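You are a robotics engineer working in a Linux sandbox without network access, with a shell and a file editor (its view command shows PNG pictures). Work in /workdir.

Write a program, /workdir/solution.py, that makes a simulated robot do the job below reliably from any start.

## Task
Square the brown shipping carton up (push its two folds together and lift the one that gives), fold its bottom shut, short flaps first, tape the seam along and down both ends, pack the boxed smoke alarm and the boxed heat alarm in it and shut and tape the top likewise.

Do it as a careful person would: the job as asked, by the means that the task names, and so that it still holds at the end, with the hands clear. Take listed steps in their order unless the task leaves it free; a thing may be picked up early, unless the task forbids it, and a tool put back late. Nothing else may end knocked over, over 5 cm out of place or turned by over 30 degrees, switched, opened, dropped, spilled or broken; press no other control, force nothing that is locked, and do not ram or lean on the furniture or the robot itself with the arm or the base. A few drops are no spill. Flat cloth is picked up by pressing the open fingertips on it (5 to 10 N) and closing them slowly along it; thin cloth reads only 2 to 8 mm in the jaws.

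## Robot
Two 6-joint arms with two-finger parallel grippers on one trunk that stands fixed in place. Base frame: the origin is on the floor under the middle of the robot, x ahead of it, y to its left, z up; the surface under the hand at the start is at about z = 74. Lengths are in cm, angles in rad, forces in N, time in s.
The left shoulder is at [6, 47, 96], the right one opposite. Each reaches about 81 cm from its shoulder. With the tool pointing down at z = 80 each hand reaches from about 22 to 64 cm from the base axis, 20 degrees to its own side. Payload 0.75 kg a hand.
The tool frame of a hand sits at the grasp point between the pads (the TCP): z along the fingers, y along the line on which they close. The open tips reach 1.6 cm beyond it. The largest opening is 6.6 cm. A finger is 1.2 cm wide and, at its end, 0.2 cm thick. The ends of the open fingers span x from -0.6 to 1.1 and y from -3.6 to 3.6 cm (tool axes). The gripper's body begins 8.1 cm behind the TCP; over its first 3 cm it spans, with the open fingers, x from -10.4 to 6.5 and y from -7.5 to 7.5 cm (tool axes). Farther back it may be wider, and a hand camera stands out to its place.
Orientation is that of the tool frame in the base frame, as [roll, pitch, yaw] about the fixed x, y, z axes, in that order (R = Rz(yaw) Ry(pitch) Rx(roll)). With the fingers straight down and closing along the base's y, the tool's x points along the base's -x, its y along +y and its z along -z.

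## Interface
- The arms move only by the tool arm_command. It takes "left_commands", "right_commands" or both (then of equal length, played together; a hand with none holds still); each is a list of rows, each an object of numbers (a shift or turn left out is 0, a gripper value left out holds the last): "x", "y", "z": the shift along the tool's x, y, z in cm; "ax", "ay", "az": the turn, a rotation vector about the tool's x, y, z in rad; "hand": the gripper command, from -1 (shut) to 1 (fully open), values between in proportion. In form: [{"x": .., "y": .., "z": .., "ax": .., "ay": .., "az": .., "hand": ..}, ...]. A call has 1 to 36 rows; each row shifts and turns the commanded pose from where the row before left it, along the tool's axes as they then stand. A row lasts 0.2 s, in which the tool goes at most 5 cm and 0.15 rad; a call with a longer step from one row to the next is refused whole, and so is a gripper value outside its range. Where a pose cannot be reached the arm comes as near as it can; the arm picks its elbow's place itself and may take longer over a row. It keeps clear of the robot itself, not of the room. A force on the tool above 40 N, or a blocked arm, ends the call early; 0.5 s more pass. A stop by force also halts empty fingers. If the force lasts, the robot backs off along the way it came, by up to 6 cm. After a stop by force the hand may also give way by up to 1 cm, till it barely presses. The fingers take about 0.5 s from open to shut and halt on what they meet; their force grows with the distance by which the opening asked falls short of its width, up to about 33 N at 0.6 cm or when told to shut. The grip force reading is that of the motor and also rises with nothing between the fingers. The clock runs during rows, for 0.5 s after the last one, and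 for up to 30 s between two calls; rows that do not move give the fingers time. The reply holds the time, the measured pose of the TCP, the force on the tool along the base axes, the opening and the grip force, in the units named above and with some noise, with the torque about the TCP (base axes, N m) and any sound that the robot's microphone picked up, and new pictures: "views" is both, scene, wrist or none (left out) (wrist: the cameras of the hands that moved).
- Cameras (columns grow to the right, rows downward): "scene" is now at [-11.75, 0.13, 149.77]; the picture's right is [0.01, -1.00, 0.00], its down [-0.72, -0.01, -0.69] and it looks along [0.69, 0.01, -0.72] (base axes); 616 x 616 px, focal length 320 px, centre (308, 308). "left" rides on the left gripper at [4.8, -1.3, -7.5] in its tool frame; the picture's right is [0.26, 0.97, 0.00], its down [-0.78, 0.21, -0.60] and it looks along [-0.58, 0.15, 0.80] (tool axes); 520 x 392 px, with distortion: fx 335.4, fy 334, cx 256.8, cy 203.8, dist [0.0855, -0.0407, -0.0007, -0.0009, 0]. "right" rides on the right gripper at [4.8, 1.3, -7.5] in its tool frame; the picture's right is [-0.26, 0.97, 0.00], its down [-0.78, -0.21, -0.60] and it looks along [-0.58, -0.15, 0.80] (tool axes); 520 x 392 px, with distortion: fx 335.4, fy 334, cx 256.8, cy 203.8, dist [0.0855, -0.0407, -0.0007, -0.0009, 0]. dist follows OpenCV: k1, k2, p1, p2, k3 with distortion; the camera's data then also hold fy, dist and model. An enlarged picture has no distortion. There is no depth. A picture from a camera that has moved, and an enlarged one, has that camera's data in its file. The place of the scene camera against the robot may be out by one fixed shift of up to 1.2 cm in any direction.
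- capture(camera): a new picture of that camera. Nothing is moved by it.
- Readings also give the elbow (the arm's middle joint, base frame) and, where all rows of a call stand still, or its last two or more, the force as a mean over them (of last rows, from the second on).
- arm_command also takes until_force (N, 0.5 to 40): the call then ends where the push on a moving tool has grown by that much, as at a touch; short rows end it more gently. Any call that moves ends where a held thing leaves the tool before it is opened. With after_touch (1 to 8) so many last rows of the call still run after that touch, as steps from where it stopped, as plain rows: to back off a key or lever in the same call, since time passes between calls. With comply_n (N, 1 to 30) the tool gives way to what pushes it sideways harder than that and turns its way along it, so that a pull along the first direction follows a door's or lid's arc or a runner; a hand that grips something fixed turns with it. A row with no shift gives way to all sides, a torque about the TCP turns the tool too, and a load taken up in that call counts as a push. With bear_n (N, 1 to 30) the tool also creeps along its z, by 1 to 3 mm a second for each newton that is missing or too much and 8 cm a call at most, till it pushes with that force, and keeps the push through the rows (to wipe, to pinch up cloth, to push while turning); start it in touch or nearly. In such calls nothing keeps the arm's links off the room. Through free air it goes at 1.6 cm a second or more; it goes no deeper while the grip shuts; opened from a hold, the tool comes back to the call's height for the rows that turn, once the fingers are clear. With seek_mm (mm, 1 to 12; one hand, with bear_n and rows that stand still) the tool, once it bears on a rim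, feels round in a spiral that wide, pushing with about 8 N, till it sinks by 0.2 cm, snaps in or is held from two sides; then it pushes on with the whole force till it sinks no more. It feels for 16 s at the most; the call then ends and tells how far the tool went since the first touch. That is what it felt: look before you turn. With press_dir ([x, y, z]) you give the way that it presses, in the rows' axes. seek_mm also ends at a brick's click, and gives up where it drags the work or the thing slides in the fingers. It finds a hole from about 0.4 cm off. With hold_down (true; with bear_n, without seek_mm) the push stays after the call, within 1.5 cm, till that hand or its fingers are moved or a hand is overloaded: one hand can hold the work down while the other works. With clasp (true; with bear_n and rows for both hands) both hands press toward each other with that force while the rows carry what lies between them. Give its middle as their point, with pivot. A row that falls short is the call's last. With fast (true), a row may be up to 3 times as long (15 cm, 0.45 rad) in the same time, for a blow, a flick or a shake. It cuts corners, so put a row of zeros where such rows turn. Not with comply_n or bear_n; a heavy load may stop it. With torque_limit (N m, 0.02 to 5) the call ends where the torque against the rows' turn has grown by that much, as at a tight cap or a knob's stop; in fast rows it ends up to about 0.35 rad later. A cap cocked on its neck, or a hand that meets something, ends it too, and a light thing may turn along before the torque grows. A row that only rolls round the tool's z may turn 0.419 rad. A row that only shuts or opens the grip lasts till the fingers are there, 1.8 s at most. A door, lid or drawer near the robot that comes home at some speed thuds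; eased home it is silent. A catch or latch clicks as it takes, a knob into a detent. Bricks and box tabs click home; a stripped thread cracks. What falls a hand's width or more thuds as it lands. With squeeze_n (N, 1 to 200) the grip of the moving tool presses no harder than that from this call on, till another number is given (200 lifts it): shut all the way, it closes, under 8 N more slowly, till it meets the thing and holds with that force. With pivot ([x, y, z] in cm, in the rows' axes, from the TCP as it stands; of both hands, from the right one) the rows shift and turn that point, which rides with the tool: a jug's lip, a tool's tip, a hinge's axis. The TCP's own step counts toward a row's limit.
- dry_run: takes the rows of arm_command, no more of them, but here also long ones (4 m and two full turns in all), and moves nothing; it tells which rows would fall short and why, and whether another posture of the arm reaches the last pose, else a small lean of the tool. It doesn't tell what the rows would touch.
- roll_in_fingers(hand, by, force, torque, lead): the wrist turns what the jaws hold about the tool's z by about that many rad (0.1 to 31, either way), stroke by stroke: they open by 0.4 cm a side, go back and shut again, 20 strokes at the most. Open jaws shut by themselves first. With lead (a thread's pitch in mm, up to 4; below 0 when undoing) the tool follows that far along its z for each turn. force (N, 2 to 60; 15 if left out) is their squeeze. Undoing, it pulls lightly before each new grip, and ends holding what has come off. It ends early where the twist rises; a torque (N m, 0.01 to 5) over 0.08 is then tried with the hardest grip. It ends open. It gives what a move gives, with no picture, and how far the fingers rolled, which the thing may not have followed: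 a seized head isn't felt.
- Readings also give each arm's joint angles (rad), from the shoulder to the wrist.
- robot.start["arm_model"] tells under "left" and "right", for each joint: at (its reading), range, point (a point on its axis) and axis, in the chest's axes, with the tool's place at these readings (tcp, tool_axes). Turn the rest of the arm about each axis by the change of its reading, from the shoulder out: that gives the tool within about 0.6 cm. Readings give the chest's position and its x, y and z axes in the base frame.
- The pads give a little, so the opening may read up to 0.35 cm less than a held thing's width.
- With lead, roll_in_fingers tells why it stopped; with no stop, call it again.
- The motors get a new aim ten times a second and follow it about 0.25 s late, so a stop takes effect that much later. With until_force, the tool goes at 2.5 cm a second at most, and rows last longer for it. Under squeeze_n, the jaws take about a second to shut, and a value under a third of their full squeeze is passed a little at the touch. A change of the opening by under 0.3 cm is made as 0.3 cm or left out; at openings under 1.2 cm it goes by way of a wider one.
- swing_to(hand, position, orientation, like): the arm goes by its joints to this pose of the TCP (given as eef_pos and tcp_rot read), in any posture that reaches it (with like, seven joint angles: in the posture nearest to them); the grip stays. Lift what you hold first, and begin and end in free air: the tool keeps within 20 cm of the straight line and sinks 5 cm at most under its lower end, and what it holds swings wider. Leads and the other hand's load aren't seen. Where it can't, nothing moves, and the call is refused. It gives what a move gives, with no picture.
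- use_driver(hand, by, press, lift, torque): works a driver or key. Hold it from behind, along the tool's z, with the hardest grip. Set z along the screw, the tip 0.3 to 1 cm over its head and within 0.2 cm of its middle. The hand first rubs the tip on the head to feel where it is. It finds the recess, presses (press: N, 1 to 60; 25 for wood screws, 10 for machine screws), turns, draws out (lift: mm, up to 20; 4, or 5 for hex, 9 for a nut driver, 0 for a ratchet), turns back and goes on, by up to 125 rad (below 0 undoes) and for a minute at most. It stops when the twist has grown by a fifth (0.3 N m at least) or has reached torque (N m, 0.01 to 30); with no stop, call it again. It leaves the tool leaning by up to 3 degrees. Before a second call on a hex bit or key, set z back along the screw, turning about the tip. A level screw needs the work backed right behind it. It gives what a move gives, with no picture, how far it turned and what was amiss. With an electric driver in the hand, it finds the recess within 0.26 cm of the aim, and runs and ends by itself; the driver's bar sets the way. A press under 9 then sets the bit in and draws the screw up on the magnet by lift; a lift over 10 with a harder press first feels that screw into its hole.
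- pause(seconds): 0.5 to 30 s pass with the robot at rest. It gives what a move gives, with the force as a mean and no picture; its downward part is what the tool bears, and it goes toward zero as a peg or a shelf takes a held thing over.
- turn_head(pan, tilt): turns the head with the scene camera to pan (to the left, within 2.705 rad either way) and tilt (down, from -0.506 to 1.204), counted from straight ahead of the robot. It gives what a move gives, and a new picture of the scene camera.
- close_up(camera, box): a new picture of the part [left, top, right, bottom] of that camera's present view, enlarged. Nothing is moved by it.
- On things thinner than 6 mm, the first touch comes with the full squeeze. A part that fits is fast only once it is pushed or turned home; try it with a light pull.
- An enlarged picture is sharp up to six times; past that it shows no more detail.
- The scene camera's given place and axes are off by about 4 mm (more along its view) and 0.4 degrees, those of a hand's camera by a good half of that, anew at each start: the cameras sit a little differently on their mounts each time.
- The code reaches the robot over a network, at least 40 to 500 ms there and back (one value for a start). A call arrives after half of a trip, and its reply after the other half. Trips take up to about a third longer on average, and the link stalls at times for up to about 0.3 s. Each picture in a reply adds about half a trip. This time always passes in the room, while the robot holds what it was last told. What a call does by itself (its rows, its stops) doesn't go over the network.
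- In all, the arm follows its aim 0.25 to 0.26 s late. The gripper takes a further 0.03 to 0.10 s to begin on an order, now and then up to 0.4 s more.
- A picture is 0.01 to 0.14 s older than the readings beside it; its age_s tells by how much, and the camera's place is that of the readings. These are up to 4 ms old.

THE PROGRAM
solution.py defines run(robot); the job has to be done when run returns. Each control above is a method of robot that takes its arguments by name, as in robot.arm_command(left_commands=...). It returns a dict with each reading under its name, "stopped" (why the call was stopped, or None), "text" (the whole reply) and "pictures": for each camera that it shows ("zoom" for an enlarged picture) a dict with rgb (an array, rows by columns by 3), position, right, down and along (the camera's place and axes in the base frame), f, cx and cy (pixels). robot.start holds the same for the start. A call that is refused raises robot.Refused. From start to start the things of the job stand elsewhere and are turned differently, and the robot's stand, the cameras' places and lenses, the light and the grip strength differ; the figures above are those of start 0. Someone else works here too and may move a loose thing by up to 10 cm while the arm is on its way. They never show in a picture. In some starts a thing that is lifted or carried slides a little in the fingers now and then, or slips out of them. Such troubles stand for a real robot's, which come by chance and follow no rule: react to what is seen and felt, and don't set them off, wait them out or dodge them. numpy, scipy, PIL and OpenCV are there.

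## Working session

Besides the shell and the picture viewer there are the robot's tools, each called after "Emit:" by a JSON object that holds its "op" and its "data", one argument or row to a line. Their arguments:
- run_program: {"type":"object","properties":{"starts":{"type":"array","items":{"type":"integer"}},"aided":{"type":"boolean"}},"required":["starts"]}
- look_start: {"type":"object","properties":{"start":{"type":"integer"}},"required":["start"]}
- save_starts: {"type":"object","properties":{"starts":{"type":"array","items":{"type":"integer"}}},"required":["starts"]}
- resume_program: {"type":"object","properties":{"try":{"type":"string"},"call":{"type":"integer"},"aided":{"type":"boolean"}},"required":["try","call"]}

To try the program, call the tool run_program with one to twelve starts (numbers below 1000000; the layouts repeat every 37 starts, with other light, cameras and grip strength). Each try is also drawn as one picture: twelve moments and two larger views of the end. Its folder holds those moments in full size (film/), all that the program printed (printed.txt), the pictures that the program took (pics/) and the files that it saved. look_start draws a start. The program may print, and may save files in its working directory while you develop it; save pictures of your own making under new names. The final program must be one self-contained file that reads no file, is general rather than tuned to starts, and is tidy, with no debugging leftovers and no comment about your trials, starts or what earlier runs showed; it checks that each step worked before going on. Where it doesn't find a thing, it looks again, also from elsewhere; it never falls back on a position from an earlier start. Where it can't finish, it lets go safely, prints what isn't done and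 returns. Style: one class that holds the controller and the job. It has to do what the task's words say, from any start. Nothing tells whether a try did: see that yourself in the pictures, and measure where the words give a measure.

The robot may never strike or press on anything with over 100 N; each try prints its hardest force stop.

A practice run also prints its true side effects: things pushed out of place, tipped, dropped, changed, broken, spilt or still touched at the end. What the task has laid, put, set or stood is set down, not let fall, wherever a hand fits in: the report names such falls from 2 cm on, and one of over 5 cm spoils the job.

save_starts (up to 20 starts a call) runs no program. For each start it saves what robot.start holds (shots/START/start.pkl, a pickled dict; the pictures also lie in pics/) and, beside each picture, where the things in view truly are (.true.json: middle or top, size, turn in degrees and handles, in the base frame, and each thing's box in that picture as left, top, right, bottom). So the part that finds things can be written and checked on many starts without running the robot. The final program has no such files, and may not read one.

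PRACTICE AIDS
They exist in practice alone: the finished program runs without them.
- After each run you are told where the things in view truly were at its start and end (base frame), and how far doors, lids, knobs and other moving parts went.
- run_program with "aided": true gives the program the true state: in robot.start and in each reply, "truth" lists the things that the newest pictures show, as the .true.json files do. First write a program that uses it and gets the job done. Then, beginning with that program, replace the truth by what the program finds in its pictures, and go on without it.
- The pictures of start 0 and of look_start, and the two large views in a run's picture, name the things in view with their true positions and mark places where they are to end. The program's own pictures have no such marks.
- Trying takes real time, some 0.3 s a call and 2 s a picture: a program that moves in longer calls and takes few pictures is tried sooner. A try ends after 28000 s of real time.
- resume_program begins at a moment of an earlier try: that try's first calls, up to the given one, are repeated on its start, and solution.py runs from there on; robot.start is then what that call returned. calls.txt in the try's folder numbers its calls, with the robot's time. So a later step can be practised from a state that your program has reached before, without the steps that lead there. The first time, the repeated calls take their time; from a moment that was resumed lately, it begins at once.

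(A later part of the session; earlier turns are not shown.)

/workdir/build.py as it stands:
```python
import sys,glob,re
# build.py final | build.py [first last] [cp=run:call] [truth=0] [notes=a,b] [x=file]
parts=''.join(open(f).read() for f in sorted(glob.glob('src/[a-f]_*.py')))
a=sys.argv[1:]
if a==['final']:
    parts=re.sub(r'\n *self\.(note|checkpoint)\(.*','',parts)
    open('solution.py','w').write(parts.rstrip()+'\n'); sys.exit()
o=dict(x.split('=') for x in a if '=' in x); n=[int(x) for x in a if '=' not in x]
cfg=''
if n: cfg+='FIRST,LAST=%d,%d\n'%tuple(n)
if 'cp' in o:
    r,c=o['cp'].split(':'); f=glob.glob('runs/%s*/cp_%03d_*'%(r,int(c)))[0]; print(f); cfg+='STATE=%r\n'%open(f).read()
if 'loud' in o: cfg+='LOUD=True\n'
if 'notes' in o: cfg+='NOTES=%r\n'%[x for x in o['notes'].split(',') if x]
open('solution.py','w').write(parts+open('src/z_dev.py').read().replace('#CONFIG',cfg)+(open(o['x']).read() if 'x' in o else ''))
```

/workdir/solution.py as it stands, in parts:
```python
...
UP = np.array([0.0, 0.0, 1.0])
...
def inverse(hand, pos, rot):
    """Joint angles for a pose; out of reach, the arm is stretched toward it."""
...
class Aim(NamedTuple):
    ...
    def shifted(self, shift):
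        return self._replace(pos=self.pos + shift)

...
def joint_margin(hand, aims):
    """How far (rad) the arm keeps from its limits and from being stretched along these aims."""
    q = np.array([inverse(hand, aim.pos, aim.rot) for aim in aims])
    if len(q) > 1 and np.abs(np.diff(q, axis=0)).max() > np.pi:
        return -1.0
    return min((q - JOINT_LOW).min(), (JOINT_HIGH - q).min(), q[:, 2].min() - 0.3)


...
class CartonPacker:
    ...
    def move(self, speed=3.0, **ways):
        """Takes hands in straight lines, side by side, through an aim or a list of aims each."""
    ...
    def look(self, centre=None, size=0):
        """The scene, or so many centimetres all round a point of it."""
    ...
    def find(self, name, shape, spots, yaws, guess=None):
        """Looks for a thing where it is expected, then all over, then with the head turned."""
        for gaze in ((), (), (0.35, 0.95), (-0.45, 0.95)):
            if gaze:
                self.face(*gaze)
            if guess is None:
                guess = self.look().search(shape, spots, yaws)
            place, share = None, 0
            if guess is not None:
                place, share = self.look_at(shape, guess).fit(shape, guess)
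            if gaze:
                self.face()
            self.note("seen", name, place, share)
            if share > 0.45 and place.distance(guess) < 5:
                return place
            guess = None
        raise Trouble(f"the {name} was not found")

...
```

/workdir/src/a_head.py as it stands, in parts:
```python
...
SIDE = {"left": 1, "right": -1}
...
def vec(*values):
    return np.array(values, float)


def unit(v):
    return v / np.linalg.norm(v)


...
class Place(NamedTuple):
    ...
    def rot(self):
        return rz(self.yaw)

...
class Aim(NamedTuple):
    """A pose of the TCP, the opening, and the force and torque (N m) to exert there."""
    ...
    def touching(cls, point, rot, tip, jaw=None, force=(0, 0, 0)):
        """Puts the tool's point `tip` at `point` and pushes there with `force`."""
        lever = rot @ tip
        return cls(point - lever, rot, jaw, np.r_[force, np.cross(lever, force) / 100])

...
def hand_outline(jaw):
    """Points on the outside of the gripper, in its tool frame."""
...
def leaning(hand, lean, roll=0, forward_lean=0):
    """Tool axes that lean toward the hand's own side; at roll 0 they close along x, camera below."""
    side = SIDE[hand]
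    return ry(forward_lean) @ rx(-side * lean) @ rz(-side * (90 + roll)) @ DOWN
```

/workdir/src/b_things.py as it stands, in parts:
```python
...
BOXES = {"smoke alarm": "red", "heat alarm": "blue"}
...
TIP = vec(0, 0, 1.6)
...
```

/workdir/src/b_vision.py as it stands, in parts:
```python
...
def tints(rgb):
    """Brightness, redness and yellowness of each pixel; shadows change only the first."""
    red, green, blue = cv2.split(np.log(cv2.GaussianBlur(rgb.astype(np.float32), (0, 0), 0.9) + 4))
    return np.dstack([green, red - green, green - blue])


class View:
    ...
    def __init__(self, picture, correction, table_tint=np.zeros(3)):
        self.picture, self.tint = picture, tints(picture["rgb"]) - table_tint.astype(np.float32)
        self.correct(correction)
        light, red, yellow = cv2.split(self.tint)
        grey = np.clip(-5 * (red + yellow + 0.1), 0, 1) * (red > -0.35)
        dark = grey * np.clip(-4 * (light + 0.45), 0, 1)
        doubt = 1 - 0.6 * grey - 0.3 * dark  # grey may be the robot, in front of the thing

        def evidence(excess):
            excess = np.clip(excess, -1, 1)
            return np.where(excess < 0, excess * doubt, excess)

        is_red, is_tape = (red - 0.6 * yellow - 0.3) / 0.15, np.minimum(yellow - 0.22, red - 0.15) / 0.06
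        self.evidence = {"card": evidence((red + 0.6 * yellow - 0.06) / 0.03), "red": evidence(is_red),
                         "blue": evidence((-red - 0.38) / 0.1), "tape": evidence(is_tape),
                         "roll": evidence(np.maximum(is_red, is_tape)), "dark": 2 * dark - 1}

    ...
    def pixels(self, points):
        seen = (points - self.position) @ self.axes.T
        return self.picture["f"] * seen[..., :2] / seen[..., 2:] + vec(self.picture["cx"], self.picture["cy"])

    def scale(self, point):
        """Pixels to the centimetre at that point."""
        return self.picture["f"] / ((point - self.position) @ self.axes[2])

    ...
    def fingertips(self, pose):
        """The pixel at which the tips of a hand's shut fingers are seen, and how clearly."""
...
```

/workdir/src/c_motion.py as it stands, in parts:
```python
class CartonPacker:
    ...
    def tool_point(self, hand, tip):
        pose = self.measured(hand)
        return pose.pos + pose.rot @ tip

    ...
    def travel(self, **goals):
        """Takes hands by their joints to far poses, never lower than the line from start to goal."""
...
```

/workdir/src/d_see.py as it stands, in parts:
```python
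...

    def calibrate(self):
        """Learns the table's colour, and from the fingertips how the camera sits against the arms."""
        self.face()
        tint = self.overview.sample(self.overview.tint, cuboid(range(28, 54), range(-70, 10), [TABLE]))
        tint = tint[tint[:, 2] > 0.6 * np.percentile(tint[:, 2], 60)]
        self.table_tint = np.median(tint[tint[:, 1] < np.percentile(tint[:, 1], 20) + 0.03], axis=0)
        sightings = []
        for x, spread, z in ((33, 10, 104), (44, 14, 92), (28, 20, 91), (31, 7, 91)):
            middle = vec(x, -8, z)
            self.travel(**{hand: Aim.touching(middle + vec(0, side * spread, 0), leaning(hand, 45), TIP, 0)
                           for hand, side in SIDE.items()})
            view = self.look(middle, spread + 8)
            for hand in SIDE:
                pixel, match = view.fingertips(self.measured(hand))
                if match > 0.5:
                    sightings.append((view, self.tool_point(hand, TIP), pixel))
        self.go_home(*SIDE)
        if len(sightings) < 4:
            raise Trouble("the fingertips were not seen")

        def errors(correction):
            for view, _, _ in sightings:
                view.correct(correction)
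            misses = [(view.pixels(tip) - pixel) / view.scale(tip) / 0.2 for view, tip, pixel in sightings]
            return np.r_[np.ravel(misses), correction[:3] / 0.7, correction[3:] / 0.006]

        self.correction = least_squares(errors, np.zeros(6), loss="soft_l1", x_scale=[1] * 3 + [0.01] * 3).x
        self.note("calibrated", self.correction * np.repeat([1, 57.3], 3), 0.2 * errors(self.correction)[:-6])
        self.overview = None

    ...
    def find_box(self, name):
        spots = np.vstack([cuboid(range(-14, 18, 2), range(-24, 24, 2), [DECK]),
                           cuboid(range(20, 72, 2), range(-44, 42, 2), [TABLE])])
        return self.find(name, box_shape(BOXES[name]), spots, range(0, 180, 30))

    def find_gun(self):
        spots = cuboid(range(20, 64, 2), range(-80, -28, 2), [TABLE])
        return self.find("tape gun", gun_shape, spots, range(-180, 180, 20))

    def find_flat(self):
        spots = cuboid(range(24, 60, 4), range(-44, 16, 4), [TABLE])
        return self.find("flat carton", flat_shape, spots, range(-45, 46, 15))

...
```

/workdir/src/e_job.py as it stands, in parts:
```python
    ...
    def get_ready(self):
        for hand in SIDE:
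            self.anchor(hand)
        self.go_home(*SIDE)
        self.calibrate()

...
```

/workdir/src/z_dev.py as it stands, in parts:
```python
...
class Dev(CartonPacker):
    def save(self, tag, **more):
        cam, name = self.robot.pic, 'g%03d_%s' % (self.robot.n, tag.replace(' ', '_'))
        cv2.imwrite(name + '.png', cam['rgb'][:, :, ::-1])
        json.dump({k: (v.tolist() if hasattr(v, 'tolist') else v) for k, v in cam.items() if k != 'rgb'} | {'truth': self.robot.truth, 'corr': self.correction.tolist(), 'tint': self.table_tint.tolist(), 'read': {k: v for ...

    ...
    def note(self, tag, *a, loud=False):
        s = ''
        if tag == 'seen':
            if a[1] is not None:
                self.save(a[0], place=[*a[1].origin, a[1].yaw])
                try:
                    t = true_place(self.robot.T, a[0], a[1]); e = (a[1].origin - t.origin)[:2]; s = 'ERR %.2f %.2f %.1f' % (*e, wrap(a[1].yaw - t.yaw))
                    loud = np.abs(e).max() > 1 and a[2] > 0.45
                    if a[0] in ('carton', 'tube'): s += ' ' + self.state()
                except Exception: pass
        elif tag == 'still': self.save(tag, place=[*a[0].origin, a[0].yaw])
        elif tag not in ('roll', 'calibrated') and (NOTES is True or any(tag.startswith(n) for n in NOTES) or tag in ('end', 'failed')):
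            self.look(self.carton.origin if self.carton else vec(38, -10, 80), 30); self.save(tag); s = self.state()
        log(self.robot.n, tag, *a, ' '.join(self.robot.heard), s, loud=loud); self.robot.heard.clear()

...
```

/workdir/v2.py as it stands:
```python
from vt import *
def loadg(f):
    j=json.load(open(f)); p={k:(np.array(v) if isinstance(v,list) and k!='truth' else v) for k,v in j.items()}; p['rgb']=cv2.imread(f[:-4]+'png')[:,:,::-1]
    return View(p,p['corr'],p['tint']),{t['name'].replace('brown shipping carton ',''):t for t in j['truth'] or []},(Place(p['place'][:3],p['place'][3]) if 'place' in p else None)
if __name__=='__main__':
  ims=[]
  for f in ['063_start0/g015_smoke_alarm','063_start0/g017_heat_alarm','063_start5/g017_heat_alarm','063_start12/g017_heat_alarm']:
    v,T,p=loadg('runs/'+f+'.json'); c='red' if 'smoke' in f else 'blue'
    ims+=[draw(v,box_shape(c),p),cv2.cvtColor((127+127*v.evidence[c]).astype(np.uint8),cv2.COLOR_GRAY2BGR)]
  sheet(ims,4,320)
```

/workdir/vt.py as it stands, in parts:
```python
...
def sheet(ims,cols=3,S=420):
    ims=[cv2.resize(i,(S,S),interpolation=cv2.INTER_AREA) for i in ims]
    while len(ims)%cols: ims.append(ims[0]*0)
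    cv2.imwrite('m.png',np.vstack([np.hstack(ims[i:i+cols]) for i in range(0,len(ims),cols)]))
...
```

View /workdir/m.png

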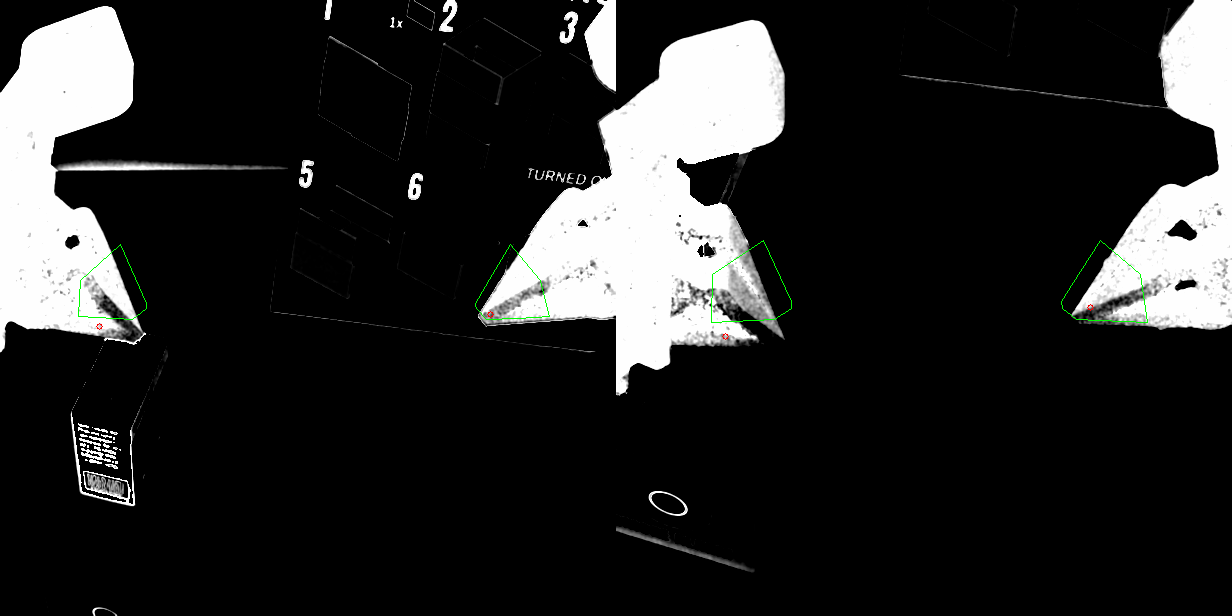

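```bash
cd /workdir && python3 - <<'E'
s=open('src/b_vision.py').read()
s=s.replace("return np.dstack([green, red - green, green - blue])","return np.dstack([np.maximum(red, blue), red - green, green - blue])")
s=s.replace('''        dark = grey * np.clip(-4 * (light + 0.45), 0, 1)
        doubt = 1 - 0.6 * grey - 0.3 * dark  # grey may be the robot, in front of the thing
''','''        doubt = 1 - grey * np.clip(0.1 - light, 0.6, 0.9)  # grey may be the robot, in front of the thing
''')
s=s.replace('"dark": 2 * dark - 1}','"dark": np.clip(-5 * (light + 0.85), -1, 1)}')
s=s.replace('''        def evidence(excess):
            excess = np.clip(excess, -1, 1)
            return np.where(excess < 0, excess * doubt, excess)
''','''        def evidence(excess):
            excess = np.clip(excess, -1, 1)
            return np.where(excess < 0, excess * doubt, excess)
''')
open('src/b_vision.py','w').write(s)
s=open('src/d_see.py').read()
s=s.replace('''            self.travel(**{hand: Aim.touching(middle + vec(0, side * spread, 0), leaning(hand, 45), TIP, 0)
                           for hand, side in SIDE.items()})
''','''            self.travel(**{hand: self.edge_on(hand, middle + vec(0, side * spread, 0)) for hand, side in SIDE.items()})
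''')
s=s.replace('''    def calibrate(self):''','''    def edge_on(self, hand, point):
        """Shut fingertips at that point, turned so that the scene camera sees their sharp outline."""
        along = leaning(hand, 50)[:, 2]
        closing = unit(np.cross(along, point - self.overview.position))
        return Aim.touching(point, np.column_stack([np.cross(closing, along), closing, along]), TIP, 0)

    def calibrate(self):''')
s=s.replace('''                if match > 0.5:
''','''                self.note("tip", hand, self.tool_point(hand, TIP), (pixel - view.pixels(self.tool_point(hand, TIP))) / view.scale(middle), match)
                if match > 0.5:
''')
open('src/d_see.py','w').write(s)
s=open('src/z_dev.py').read()
s=s.replace("        elif tag == 'still':","        elif tag == 'tip': self.save(tag)\n        elif tag == 'still':")
open('src/z_dev.py','w').write(s)
E
cat > x2.py <<'E'

def custom(job):
    job.get_ready()
    for n in BOXES: job.find_box(n)
    job.find_gun(); job.find_flat()
E
python3 build.py x=x2.py
```

```text
(no output)
```

Emit:
{"op": "run_program", "data": {
  "starts": [0,5,12],
  "aided": true
}}

```text
start 0: the program ran to its end; ended at 26 s after 21 calls; force stops 0; side effects: none; picture: runs/064_start0/film.png
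truly, at the start (base frame, cm): boxed smoke alarm middle [31.4, 16.4, 79.2], turned 143.0 degrees; brown shipping carton inside top [33.3, -10.5, 82.8], turned -90.0 degrees; boxed heat alarm middle [49.1, 19.3, 79.2], turned 123.0 degrees; brown shipping carton left bottom flap middle [28.8, -7.0, 74.9], turned to 0.0 degrees (shut 90.0, open 0.0); brown shipping carton front bottom flap middle [28.4, -10.5, 74.2], turned to 0.0 degrees (shut 90.0, open 0.0); brown shipping carton left wall middle [39.0, -7.0, 74.9], turned to 2.0 degrees (shut 90.0, open 0.0); brown shipping carton back bottom flap middle [28.4, -27.5, 75.2], turned to 0.0 degrees (shut 90.0, open 0.0); brown shipping carton back wall middle [39.0, -27.5, 75.2], turned to 178.0 degrees (shut 90.0, open 0.0); brown shipping carton left top flap middle [49.2, -7.0, 74.9], turned to 0.0 degrees (shut 90.0, open 0.0); brown shipping carton front top flap middle [49.6, -10.5, 74.2], turned to 0.0 degrees (shut 90.0, open 0.0); brown shipping carton back top flap middle [49.6, -27.5, 75.2], turned to 0.0 degrees (shut 90.0, open 0.0)
truly, at the end (base frame, cm): brown shipping carton middle [39.0, -10.5, 74.2], turned -90.0 degrees; boxed smoke alarm middle [31.4, 16.4, 79.2], turned 143.0 degrees; brown shipping carton inside top [33.3, -10.5, 82.8], turned -90.0 degrees; boxed heat alarm middle [49.1, 19.3, 79.2], turned 123.0 degrees; brown shipping carton back bottom flap middle [28.4, -27.5, 75.2], turned to 0.0 degrees (shut 90.0, open 0.0); brown shipping carton right wall middle [39.0, -31.0, 74.5], turned to 2.0 degrees (shut 90.0, open 0.0); brown shipping carton back wall middle [39.0, -27.5, 75.2], turned to 178.0 degrees (shut 90.0, open 0.0); red tape gun middle [42.4, -53.8, 76.9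], turned 5.0 degrees; brown shipping carton back top flap middle [49.6, -27.5, 75.2], turned to 0.0 degrees (shut 90.0, open 0.0)
truly, parts that move: brown shipping carton left bottom flap turns from 90 (shut) to 0 (open) degrees: 0 at the start, 0 to 0 on the way, 0 at the end; brown shipping carton front bottom flap turns from 90 (shut) to 0 (open) degrees: 0 at the start, 0 to 0 on the way, 0 at the end; brown shipping carton left wall turns from 90 (shut) to 0 (open) degrees: 2 at the start, 2 to 2 on the way, 2 at the end; brown shipping carton back bottom flap turns from 90 (shut) to 0 (open) degrees: 0 at the start, 0 to 0 on the way, 0 at the end; brown shipping carton back wall turns from 90 (shut) to 0 (open) degrees: 178 at the start, 178 to 178 on the way, 178 at the end; brown shipping carton left top flap turns from 90 (shut) to 0 (open) degrees: 0 at the start, 0 to 0 on the way, 0 at the end; brown shipping carton front top flap turns from 90 (shut) to 0 (open) degrees: 0 at the start, 0 to 0 on the way, 0 at the end; brown shipping carton back top flap turns from 90 (shut) to 0 (open) degrees: 0 at the start, 0 to 0 on the way, 0 at the end
17 seen heat alarm (47.9 18.6 74.0|119) 0.61  ERR -1.20 -0.72 -4.1
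19 seen tape gun (42.2 -52.6 74.0|6) 0.86  ERR -0.16 1.20 0.5

start 5: the program ran to its end; ended at 33 s after 21 calls; force stops 0; side effects: none; picture: runs/064_start5/film.png
truly, at the start (base frame, cm): brown shipping carton middle [34.3, -24.0, 74.2], turned -62.0 degrees; boxed smoke alarm middle [30.8, 4.6, 79.2], turned 70.0 degrees; brown shipping carton inside top [29.3, -26.7, 82.8], turned -62.0 degrees; boxed heat alarm middle [48.6, 4.4, 79.2], turned 162.0 degrees; brown shipping carton back wall middle [42.3, -39.0, 75.2], turned to 178.0 degrees (shut 90.0, open 0.0); brown shipping carton back bottom flap middle [32.9, -44.0, 75.2], turned to 0.0 degrees (shut 90.0, open 0.0); brown shipping carton back top flap middle [51.7, -34.1, 75.2], turned to -0.0 degrees (shut 90.0, open 0.0); brown shipping carton left top flap middle [41.7, -16.1, 74.9], turned to 0.0 degrees (shut 90.0, open 0.0); red tape gun middle [42.4, -63.8, 76.9], turned 5.0 degrees; brown shipping carton left wall middle [32.7, -20.9, 74.9], turned to 2.0 degrees (shut 90.0, open 0.0); brown shipping carton front bottom flap middle [24.9, -29.0, 74.2], turned to 0.0 degrees (shut 90.0, open 0.0); brown shipping carton front top flap middle [43.7, -19.0, 74.2], turned to 0.0 degrees (shut 90.0, open 0.0); brown shipping carton left bottom flap middle [23.6, -25.7, 74.9], turned to 0.0 degrees (shut 90.0, open 0.0); carton leaflet middle [72.3, -32.0, 87.3], turned -100.0 degrees
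truly, at the end (base frame, cm): brown shipping carton middle [34.3, -24.0, 74.2], turned -62.0 degrees; boxed smoke alarm middle [30.8, 4.6, 79.2], turned 70.0 degrees; brown shipping carton inside top [29.3, -26.7, 82.8], turned -62.0 degrees; boxed heat alarm middle [48.6, 4.4, 79.2], turned 162.0 degrees; brown shipping carton back bottom flap middle [32.9, -44.0, 75.2], turned to 0.0 degrees (shut 90.0, open 0.0); brown shipping carton back wall middle [42.3, -39.0, 75.2], turned to 178.0 degrees (shut 90.0, open 0.0); brown shipping carton front bottom flap middle [24.9, -29.0, 74.2], turned to 0.0 degrees (shut 90.0, open 0.0); brown shipping carton left bottom flap middle [23.6, -25.7, 74.9], turned to 0.0 degrees (shut 90.0, open 0.0); brown shipping carton left wall middle [32.7, -20.9, 74.9], turned to 2.0 degrees (shut 90.0, open 0.0); brown shipping carton back top flap middle [51.7, -34.1, 75.2], turned to -0.0 degrees (shut 90.0, open 0.0)
truly, parts that move: brown shipping carton back wall turns from 90 (shut) to 0 (open) degrees: 178 at the start, 178 to 178 on the way, 178 at the end; brown shipping carton back bottom flap turns from 90 (shut) to 0 (open) degrees: 0 at the start, 0 to 0 on the way, 0 at the end; brown shipping carton back top flap turns from 90 (shut) to 0 (open) degrees: -0 at the start, -0 to -0 on the way, -0 at the end; brown shipping carton left top flap turns from 90 (shut) to 0 (open) degrees: 0 at the start, 0 to 0 on the way, 0 at the end; brown shipping carton left wall turns from 90 (shut) to 0 (open) degrees: 2 at the start, 2 to 2 on the way, 2 at the end; brown shipping carton front bottom flap turns from 90 (shut) to 0 (open) degrees: 0 at the start, 0 to 0 on the way, 0 at the end; brown shipping carton front top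 flap turns from 90 (shut) to 0 (open) degrees: 0 at the start, 0 to 0 on the way, 0 at the end; brown shipping carton left bottom flap turns from 90 (shut) to 0 (open) degrees: 0 at the start, 0 to 0 on the way, 0 at the end

start 12: the program ran to its end; ended at 37 s after 28 calls; force stops 0; side effects: none; picture: runs/064_start12/film.png
truly, at the start (base frame, cm): brown shipping carton middle [38.1, -1.4, 74.2], turned -72.0 degrees; boxed smoke alarm middle [32.3, 28.4, 79.2], turned 97.0 degrees; brown shipping carton inside top [32.7, -3.1, 82.8], turned -72.0 degrees; boxed heat alarm middle [46.7, 20.5, 79.2], turned 4.0 degrees; brown shipping carton left wall middle [37.0, 2.0, 74.9], turned to 2.0 degrees (shut 90.0, open 0.0); brown shipping carton left bottom flap middle [27.3, -1.2, 74.9], turned to 0.0 degrees (shut 90.0, open 0.0); brown shipping carton front bottom flap middle [28.0, -4.6, 74.2], turned to 0.0 degrees (shut 90.0, open 0.0); brown shipping carton back wall middle [43.3, -17.5, 75.2], turned to 178.0 degrees (shut 90.0, open 0.0); brown shipping carton back bottom flap middle [33.2, -20.8, 75.2], turned to 0.0 degrees (shut 90.0, open 0.0); brown shipping carton left top flap middle [46.7, 5.2, 74.9], turned to 0.0 degrees (shut 90.0, open 0.0); brown shipping carton front top flap middle [48.2, 1.9, 74.2], turned to 0.0 degrees (shut 90.0, open 0.0); brown shipping carton back top flap middle [53.5, -14.2, 75.2], turned to 0.0 degrees (shut 90.0, open 0.0); carton leaflet middle [74.9, -8.7, 87.3], turned -100.0 degrees
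truly, at the end (base frame, cm): brown shipping carton middle [38.1, -1.4, 74.2], turned -72.0 degrees; boxed smoke alarm middle [32.3, 28.4, 79.2], turned 97.0 degrees; brown shipping carton inside top [32.7, -3.1, 82.8], turned -72.0 degrees; boxed heat alarm middle [46.7, 20.5, 79.2], turned 4.0 degrees; red tape gun middle [47.4, -43.8, 76.9], turned 5.0 degrees; brown shipping carton right bottom flap middle [34.7, -24.0, 74.5], turned to -0.0 degrees (shut 90.0, open 0.0); brown shipping carton back bottom flap middle [33.2, -20.8, 75.2], turned to 0.0 degrees (shut 90.0, open 0.0); brown shipping carton right wall middle [44.4, -20.9, 74.5], turned to 2.0 degrees (shut 90.0, open 0.0)
truly, parts that move: brown shipping carton left wall turns from 90 (shut) to 0 (open) degrees: 2 at the start, 2 to 2 on the way, 2 at the end; brown shipping carton left bottom flap turns from 90 (shut) to 0 (open) degrees: 0 at the start, 0 to 0 on the way, 0 at the end; brown shipping carton front bottom flap turns from 90 (shut) to 0 (open) degrees: 0 at the start, 0 to 0 on the way, 0 at the end; brown shipping carton back wall turns from 90 (shut) to 0 (open) degrees: 178 at the start, 178 to 178 on the way, 178 at the end; brown shipping carton back bottom flap turns from 90 (shut) to 0 (open) degrees: 0 at the start, 0 to 0 on the way, 0 at the end; brown shipping carton left top flap turns from 90 (shut) to 0 (open) degrees: 0 at the start, 0 to 0 on the way, 0 at the end; brown shipping carton front top flap turns from 90 (shut) to 0 (open) degrees: 0 at the start, 0 to 0 on the way, 0 at the end; brown shipping carton back top flap turns from 90 (shut) to 0 (open) degrees: 0 at the start, 0 to 0 on the way, 0 at the end
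15 seen smoke alarm (33.3 28.3 74.0|95) 0.67  ERR 1.01 -0.06 -1.6
FAILED Trouble('the heat alarm was not found') ['custom:1258', 'find_box:634', 'find:621']
28 failed  |  wall - B - - - 0 T - - - -
```

```bash
cd /workdir && for s in 0 5 12; do cat runs/064_start$s/log.txt | cut -c1-200 | head -16; done; cat > v3.py <<'E'
from v2 import *
ims=[]
for f in sorted(glob.glob('runs/064_start0/g*tip.json'))[:3]+sorted(glob.glob('runs/064_start12/g*tip.json'))[:3]:
    v,T,_=loadg(f); r=v.picture['read']; im=(255*(v.picture['rgb'][:,:,::-1]/255.)**.6).astype(np.uint8).copy()
    for h,s in SIDE.items():
        a=Aim(np.array(r[h+'_eef_pos']),Rotation.from_euler('xyz',r[h+'_tcp_rot']).as_matrix())
        px,m=v.fingertips(a); d=px-v.pixels(a.pos+a.rot@TIP); k=int(3*v.scale(a.pos)); u,w=px.astype(int)
        cv2.polylines(im,[cv2.convexHull((16*(d-.5+v.pixels(a.pos+hand_outline(0)[:24]@a.rot.T))).astype(np.int32))],True,(0,255,0),1,cv2.LINE_AA,4)
        ims.append(im[max(w-k,0):w+k,max(u-k,0):u+k].copy())
sheet(ims,6,210)
E
python3 v3.py
```

```text
6 tip left [ 32.9    2.   104.11] [-0.41 -0.12] 0.94  
6 tip right [ 33.08 -17.95 104.18] [ 1.   -0.06] 0.96  
8 tip left [44.25  6.07 92.04] [-0.36 -0.43] 0.94  
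8 tip right [ 43.83 -22.05  91.92] [ 1.07 -0.21] 0.96  
10 tip left [28.05 11.92 90.93] [-0.18 -0.36] 0.94  
10 tip right [ 28.32 -27.92  91.21] [ 1.18 -0.09] 0.97  
12 tip left [31.12 -1.04 90.77] [-0.1  -0.34] 0.96  
12 tip right [ 31.12 -14.91  91.08] [ 1.02 -0.05] 0.95  
13 calibrated [ 1.4   0.01 -1.73  0.08  0.1   0.14] [ 0.49 -0.31 -0.12 -0.34  0.38 -0.01 -0.18 -0.15 -0.04  0.33 -0.08  0.14  0.29  0.26 -0.35  0.  ]  
15 seen smoke alarm (30.9 15.4 74.0|142) 0.58  ERR -0.51 -0.99 -1.1
17 seen heat alarm (47.9 18.6 74.0|119) 0.61  ERR -1.20 -0.72 -4.1
19 seen tape gun (42.2 -52.6 74.0|6) 0.86  ERR -0.16 1.20 0.5
21 seen flat carton (39.3 -18.6 74.0|0) 0.86  ERR 0.26 0.42 0.3
6 tip left [ 32.92   1.92 104.02] [-0.41  1.29] 0.94  
6 tip right [ 32.95 -17.87 104.01] [0.59 0.  ] 0.94  
8 tip left [43.93  5.91 91.98] [-0.21  1.36] 0.94  
8 tip right [ 43.95 -21.86  91.91] [0.79 0.07] 0.89  
10 tip left [28.22 11.87 91.06] [-0.18  1.19] 0.95  
10 tip right [ 28.12 -27.93  91.09] [0.82 0.09] 0.94  
12 tip left [31.05 -1.02 90.92] [-0.24  1.22] 0.95  
12 tip right [ 31.01 -14.82  91.  ] [0.64 0.  ] 0.96  
13 calibrated [ 1.76 -0.03 -0.94 -0.06  0.37 -1.35] [ 0.21 -0.59 -0.19  0.15 -0.04 -0.52 -0.4   0.03  0.08  0.07  0.09  0.16  0.38 -0.34 -0.15  0.52]  
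15 seen smoke alarm (30.8 4.8 74.0|70) 0.57  ERR 0.03 0.20 0.5
17 seen heat alarm (48.3 4.1 74.0|161) 0.46  ERR -0.31 -0.33 -1.3
19 seen tape gun (40.6 -61.4 74.0|4) 0.82  
21 seen flat carton (38.1 -30.9 74.0|27) 0.79  ERR -0.19 0.66 -1.1
6 tip left [ 32.94   1.88 104.02] [-0.99  0.53] 0.95  
6 tip right [ 33.15 -17.91 104.13] [-0.12 -0.64] 0.96  
8 tip left [44.37  6.13 91.85] [-0.93  0.57] 0.95  
8 tip right [ 44.21 -22.01  92.05] [-0.07 -0.79] 0.93  
10 tip left [28.25 11.99 90.94] [-1.09  0.55] 0.96  
10 tip right [ 28.07 -27.95  91.01] [-0.09 -0.64] 0.93  
12 tip left [31.04 -1.11 91.02] [-0.98  0.59] 0.96  
12 tip right [ 30.94 -15.01  90.96] [-0.24 -0.68] 0.89  
13 calibrated [ 1.11 -0.42 -1.08  0.02  0.14 -1.49] [ 0.08 -0.5  -0.28  0.1  -0.12 -0.42 -0.41  0.16  0.27  0.02  0.15  0.13  0.36 -0.41 -0.06  0.47]  
15 seen smoke alarm (33.3 28.3 74.0|95) 0.67  ERR 1.01 -0.06 -1.6
17 seen heat alarm (47.5 20.1 74.0|3) 0.36  ERR 0.82 -0.41 -1.2
19 seen heat alarm (47.5 20.1 74.0|183) 0.36  ERR 0.85 -0.42 -1.5
23 seen heat alarm (46.9 20.5 74.0|2) 0.35  ERR 0.18 0.05 -1.6
27 seen heat alarm (48.7 20.3 74.0|183) 0.42  ERR 2.03 -0.16 -1.5
FAILED Trouble('the heat alarm was not found') ['custom:1258', 'find_box:634', 'find:621']
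28 failed  |  wall - B - - - 0 T - - - -
```

View /workdir/m.png

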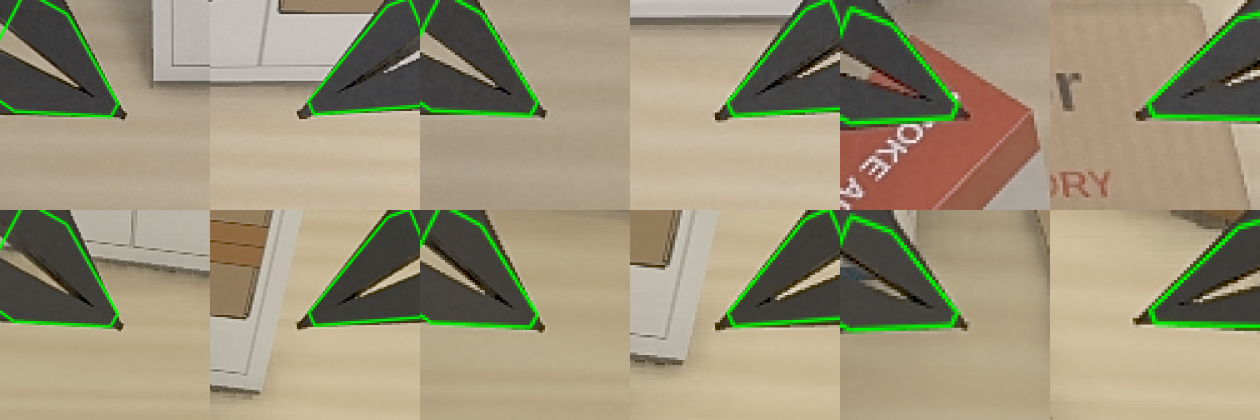

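```bash
cd /workdir; cat > x3.py <<'E'

def poses(job, n, seed=1):
    rng = np.random.default_rng(seed); out = {h: [] for h in SIDE}
    for h, side in SIDE.items():
        while len(out[h]) < n:
            p = vec(rng.uniform(26, 46), -8 + side * rng.uniform(5, 26), rng.uniform(90, 104))
            along = leaning(h, rng.uniform(0, 80), 0, rng.uniform(-30, 35))[:, 2]; ray = unit(p - vec(-13, 0, 148))
            closing = unit(np.cross(along, ray)) * rng.choice([1, 1, -1])
            a = Aim.touching(p, np.column_stack([np.cross(closing, along), closing, along]), TIP, 0)
            P = a.pos + hand_outline(0) @ a.rot.T
            if abs(along @ ray) < 0.66 and joint_margin(h, [a]) > 0.25 and P[:, 2].min() > 89 and (side * (P[:, 1] + 8)).min() > 3 and P[P[:, 2] < 103, 0].max(initial=0) < 54: out[h].append(a)
        out[h].sort(key=lambda a: inverse(h, a.pos, a.rot)[5])
    return out

def custom(job):
    job.get_ready()
    for n in BOXES:
        try: job.find_box(n)
        except Trouble: pass
    job.find_gun(); job.find_flat()
    P = poses(job, 22)
    for l, r in zip(P['left'], P['right']):
        job.travel(left=l.shifted(4 * UP), right=r.shifted(4 * UP)); job.move(left=l, right=r)
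        job.look((l.pos + r.pos) / 2, np.linalg.norm(l.pos - r.pos) / 2 + 8); job.note('tip')
E
python3 build.py x=x3.py; sed -i 's/if share > 0.45 and/if share > 0.3 and/' solution.py
```

```text
(no output)
```

Emit:
{"op": "run_program", "data": {
  "starts": [5,12,20],
  "aided": true
}}

```text
start 5: the program ran to its end; ended at 145 s after 87 calls; force stops 0; side effects: none; picture: runs/065_start5/film.png
truly, at the start (base frame, cm): brown shipping carton middle [34.3, -24.0, 74.2], turned -62.0 degrees; boxed smoke alarm middle [30.8, 4.6, 79.2], turned 70.0 degrees; brown shipping carton inside top [29.3, -26.7, 82.8], turned -62.0 degrees; boxed heat alarm middle [48.6, 4.4, 79.2], turned 162.0 degrees; brown shipping carton back wall middle [42.3, -39.0, 75.2], turned to 178.0 degrees (shut 90.0, open 0.0); brown shipping carton back bottom flap middle [32.9, -44.0, 75.2], turned to 0.0 degrees (shut 90.0, open 0.0); brown shipping carton back top flap middle [51.7, -34.1, 75.2], turned to -0.0 degrees (shut 90.0, open 0.0); brown shipping carton left top flap middle [41.7, -16.1, 74.9], turned to 0.0 degrees (shut 90.0, open 0.0); red tape gun middle [42.4, -63.8, 76.9], turned 5.0 degrees; brown shipping carton left wall middle [32.7, -20.9, 74.9], turned to 2.0 degrees (shut 90.0, open 0.0); brown shipping carton front bottom flap middle [24.9, -29.0, 74.2], turned to 0.0 degrees (shut 90.0, open 0.0); brown shipping carton front top flap middle [43.7, -19.0, 74.2], turned to 0.0 degrees (shut 90.0, open 0.0); brown shipping carton left bottom flap middle [23.6, -25.7, 74.9], turned to 0.0 degrees (shut 90.0, open 0.0); carton leaflet middle [72.3, -32.0, 87.3], turned -100.0 degrees
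truly, at the end (base frame, cm): brown shipping carton middle [34.3, -24.0, 74.2], turned -62.0 degrees; boxed smoke alarm middle [30.8, 4.6, 79.2], turned 70.0 degrees; brown shipping carton inside top [29.3, -26.7, 82.8], turned -62.0 degrees; boxed heat alarm middle [48.6, 4.4, 79.2], turned 162.0 degrees; brown shipping carton left top flap middle [41.7, -16.1, 74.9], turned to 0.0 degrees (shut 90.0, open 0.0); brown shipping carton left wall middle [32.7, -20.9, 74.9], turned to 2.0 degrees (shut 90.0, open 0.0); brown shipping carton front top flap middle [43.7, -19.0, 74.2], turned to 0.0 degrees (shut 90.0, open 0.0); brown shipping carton left bottom flap middle [23.6, -25.7, 74.9], turned to 0.0 degrees (shut 90.0, open 0.0); brown shipping carton front bottom flap middle [24.9, -29.0, 74.2], turned to 0.0 degrees (shut 90.0, open 0.0); brown shipping carton back top flap middle [51.7, -34.1, 75.2], turned to -0.0 degrees (shut 90.0, open 0.0); brown shipping carton back wall middle [42.3, -39.0, 75.2], turned to 178.0 degrees (shut 90.0, open 0.0); brown shipping carton back bottom flap middle [32.9, -44.0, 75.2], turned to 0.0 degrees (shut 90.0, open 0.0); carton leaflet middle [72.3, -32.0, 87.3], turned -100.0 degrees
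truly, parts that move: brown shipping carton back wall turns from 90 (shut) to 0 (open) degrees: 178 at the start, 178 to 178 on the way, 178 at the end; brown shipping carton back bottom flap turns from 90 (shut) to 0 (open) degrees: 0 at the start, 0 to 0 on the way, 0 at the end; brown shipping carton back top flap turns from 90 (shut) to 0 (open) degrees: -0 at the start, -0 to -0 on the way, -0 at the end; brown shipping carton left top flap turns from 90 (shut) to 0 (open) degrees: 0 at the start, 0 to 0 on the way, 0 at the end; brown shipping carton left wall turns from 90 (shut) to 0 (open) degrees: 2 at the start, 2 to 2 on the way, 2 at the end; brown shipping carton front bottom flap turns from 90 (shut) to 0 (open) degrees: 0 at the start, 0 to 0 on the way, 0 at the end; brown shipping carton front top flap turns from 90 (shut) to 0 (open) degrees: 0 at the start, 0 to 0 on the way, 0 at the end; brown shipping carton left bottom flap turns from 90 (shut) to 0 (open) degrees: 0 at the start, 0 to 0 on the way, 0 at the end

start 12: the program ran to its end; ended at 131 s after 87 calls; force stops 0; side effects: none; picture: runs/065_start12/film.png
truly, at the start (base frame, cm): brown shipping carton middle [38.1, -1.4, 74.2], turned -72.0 degrees; boxed smoke alarm middle [32.3, 28.4, 79.2], turned 97.0 degrees; brown shipping carton inside top [32.7, -3.1, 82.8], turned -72.0 degrees; boxed heat alarm middle [46.7, 20.5, 79.2], turned 4.0 degrees; brown shipping carton left wall middle [37.0, 2.0, 74.9], turned to 2.0 degrees (shut 90.0, open 0.0); brown shipping carton left bottom flap middle [27.3, -1.2, 74.9], turned to 0.0 degrees (shut 90.0, open 0.0); brown shipping carton front bottom flap middle [28.0, -4.6, 74.2], turned to 0.0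 degrees (shut 90.0, open 0.0); brown shipping carton back wall middle [43.3, -17.5, 75.2], turned to 178.0 degrees (shut 90.0, open 0.0); brown shipping carton back bottom flap middle [33.2, -20.8, 75.2], turned to 0.0 degrees (shut 90.0, open 0.0); brown shipping carton left top flap middle [46.7, 5.2, 74.9], turned to 0.0 degrees (shut 90.0, open 0.0); brown shipping carton front top flap middle [48.2, 1.9, 74.2], turned to 0.0 degrees (shut 90.0, open 0.0); brown shipping carton back top flap middle [53.5, -14.2, 75.2], turned to 0.0 degrees (shut 90.0, open 0.0); carton leaflet middle [74.9, -8.7, 87.3], turned -100.0 degrees
truly, at the end (base frame, cm): brown shipping carton middle [38.1, -1.4, 74.2], turned -72.0 degrees; boxed smoke alarm middle [32.3, 28.4, 79.2], turned 97.0 degrees; brown shipping carton inside top [32.7, -3.1, 82.8], turned -72.0 degrees; boxed heat alarm middle [46.7, 20.5, 79.2], turned 4.0 degrees; brown shipping carton back wall middle [43.3, -17.5, 75.2], turned to 178.0 degrees (shut 90.0, open 0.0); brown shipping carton back bottom flap middle [33.2, -20.8, 75.2], turned to 0.0 degrees (shut 90.0, open 0.0); brown shipping carton left wall middle [37.0, 2.0, 74.9], turned to 2.0 degrees (shut 90.0, open 0.0); brown shipping carton left bottom flap middle [27.3, -1.2, 74.9], turned to 0.0 degrees (shut 90.0, open 0.0); brown shipping carton back top flap middle [53.5, -14.2, 75.2], turned to 0.0 degrees (shut 90.0, open 0.0); brown shipping carton left top flap middle [46.7, 5.2, 74.9], turned to 0.0 degrees (shut 90.0, open 0.0); brown shipping carton front bottom flap middle [28.0, -4.6, 74.2], turned to 0.0 degrees (shut 90.0, open 0.0); brown shipping carton front top flap middle [48.2, 1.9, 74.2], turned to 0.0 degrees (shut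 90.0, open 0.0); red tape gun middle [47.4, -43.8, 76.9], turned 5.0 degrees; carton leaflet middle [74.9, -8.7, 87.3], turned -100.0 degrees
truly, parts that move: brown shipping carton left wall turns from 90 (shut) to 0 (open) degrees: 2 at the start, 2 to 2 on the way, 2 at the end; brown shipping carton left bottom flap turns from 90 (shut) to 0 (open) degrees: 0 at the start, 0 to 0 on the way, 0 at the end; brown shipping carton front bottom flap turns from 90 (shut) to 0 (open) degrees: 0 at the start, 0 to 0 on the way, 0 at the end; brown shipping carton back wall turns from 90 (shut) to 0 (open) degrees: 178 at the start, 178 to 178 on the way, 178 at the end; brown shipping carton back bottom flap turns from 90 (shut) to 0 (open) degrees: 0 at the start, 0 to 0 on the way, 0 at the end; brown shipping carton left top flap turns from 90 (shut) to 0 (open) degrees: 0 at the start, 0 to 0 on the way, 0 at the end; brown shipping carton front top flap turns from 90 (shut) to 0 (open) degrees: 0 at the start, 0 to 0 on the way, 0 at the end; brown shipping carton back top flap turns from 90 (shut) to 0 (open) degrees: 0 at the start, 0 to 0 on the way, 0 at the end
19 seen tape gun (45.9 -42.6 74.0|3) 0.86  ERR -1.51 1.15 -2.1

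start 20: the program ran to its end; ended at 138 s after 87 calls; force stops 0; side effects: none; picture: runs/065_start20/film.png
truly, at the start (base frame, cm): brown shipping carton middle [45.8, -21.1, 74.2], turned -98.0 degrees; boxed smoke alarm middle [39.4, 6.1, 79.2], turned 48.0 degrees; brown shipping carton inside top [40.2, -20.3, 82.8], turned -98.0 degrees; boxed heat alarm middle [57.9, 4.8, 79.2], turned 152.0 degrees; brown shipping carton left bottom flap middle [36.2, -16.2, 74.9], turned to 0.0 degrees (shut 90.0, open 0.0); brown shipping carton front bottom flap middle [35.3, -19.6, 74.2], turned to 0.0 degrees (shut 90.0, open 0.0); brown shipping carton back bottom flap middle [33.0, -36.4, 75.2], turned to 0.0 degrees (shut 90.0, open 0.0); brown shipping carton left wall middle [46.3, -17.6, 74.9], turned to 2.0 degrees (shut 90.0, open 0.0); brown shipping carton back wall middle [43.5, -37.9, 75.2], turned to 178.0 degrees (shut 90.0, open 0.0); brown shipping carton left top flap middle [56.5, -19.0, 74.9], turned to 0.0 degrees (shut 90.0, open 0.0); brown shipping carton front top flap middle [56.4, -22.6, 74.2], turned to 0.0 degrees (shut 90.0, open 0.0)
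truly, at the end (base frame, cm): brown shipping carton middle [45.8, -21.1, 74.2], turned -98.0 degrees; boxed smoke alarm middle [39.4, 6.1, 79.2], turned 48.0 degrees; brown shipping carton inside top [40.2, -20.3, 82.8], turned -98.0 degrees; boxed heat alarm middle [57.9, 4.8, 79.2], turned 152.0 degrees; brown shipping carton left bottom flap middle [36.2, -16.2, 74.9], turned to 0.0 degrees (shut 90.0, open 0.0); brown shipping carton front bottom flap middle [35.3, -19.6, 74.2], turned to 0.0 degrees (shut 90.0, open 0.0); brown shipping carton left wall middle [46.3, -17.6, 74.9], turned to 2.0 degrees (shut 90.0, open 0.0); brown shipping carton left top flap middle [56.5, -19.0, 74.9], turned to 0.0 degrees (shut 90.0, open 0.0); brown shipping carton back bottom flap middle [33.0, -36.4, 75.2], turned to 0.0 degrees (shut 90.0, open 0.0); brown shipping carton front top flap middle [56.4, -22.6, 74.2], turned to 0.0 degrees (shut 90.0, open 0.0); brown shipping carton back wall middle [43.5, -37.9, 75.2], turned to 178.0 degrees (shut 90.0, open 0.0); brown shipping carton right bottom flap middle [32.9, -40.0, 74.5], turned to -0.0 degrees (shut 90.0, open 0.0); brown shipping carton back top flap middle [54.0, -39.4, 75.2], turned to 0.0 degrees (shut 90.0, open 0.0); carton leaflet middle [72.4, -42.0, 87.3], turned -98.0 degrees
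truly, parts that move: brown shipping carton left bottom flap turns from 90 (shut) to 0 (open) degrees: 0 at the start, 0 to 0 on the way, 0 at the end; brown shipping carton front bottom flap turns from 90 (shut) to 0 (open) degrees: 0 at the start, 0 to 0 on the way, 0 at the end; brown shipping carton back bottom flap turns from 90 (shut) to 0 (open) degrees: 0 at the start, 0 to 0 on the way, 0 at the end; brown shipping carton left wall turns from 90 (shut) to 0 (open) degrees: 2 at the start, 2 to 2 on the way, 2 at the end; brown shipping carton back wall turns from 90 (shut) to 0 (open) degrees: 178 at the start, 178 to 178 on the way, 178 at the end; brown shipping carton left top flap turns from 90 (shut) to 0 (open) degrees: 0 at the start, 0 to 0 on the way, 0 at the end; brown shipping carton front top flap turns from 90 (shut) to 0 (open) degrees: 0 at the start, 0 to 0 on the way, 0 at the end; brown shipping carton back top flap turns from 90 (shut) to 0 (open) degrees: 0 at the start, 0 to 0 on the way, 0 at the end
19 seen tape gun (44.3 -63.6 74.0|7) 0.92  ERR 1.86 0.15 1.8
21 seen flat carton (46.1 -29.4 74.0|-7) 0.89  ERR 1.45 0.11 1.0
```

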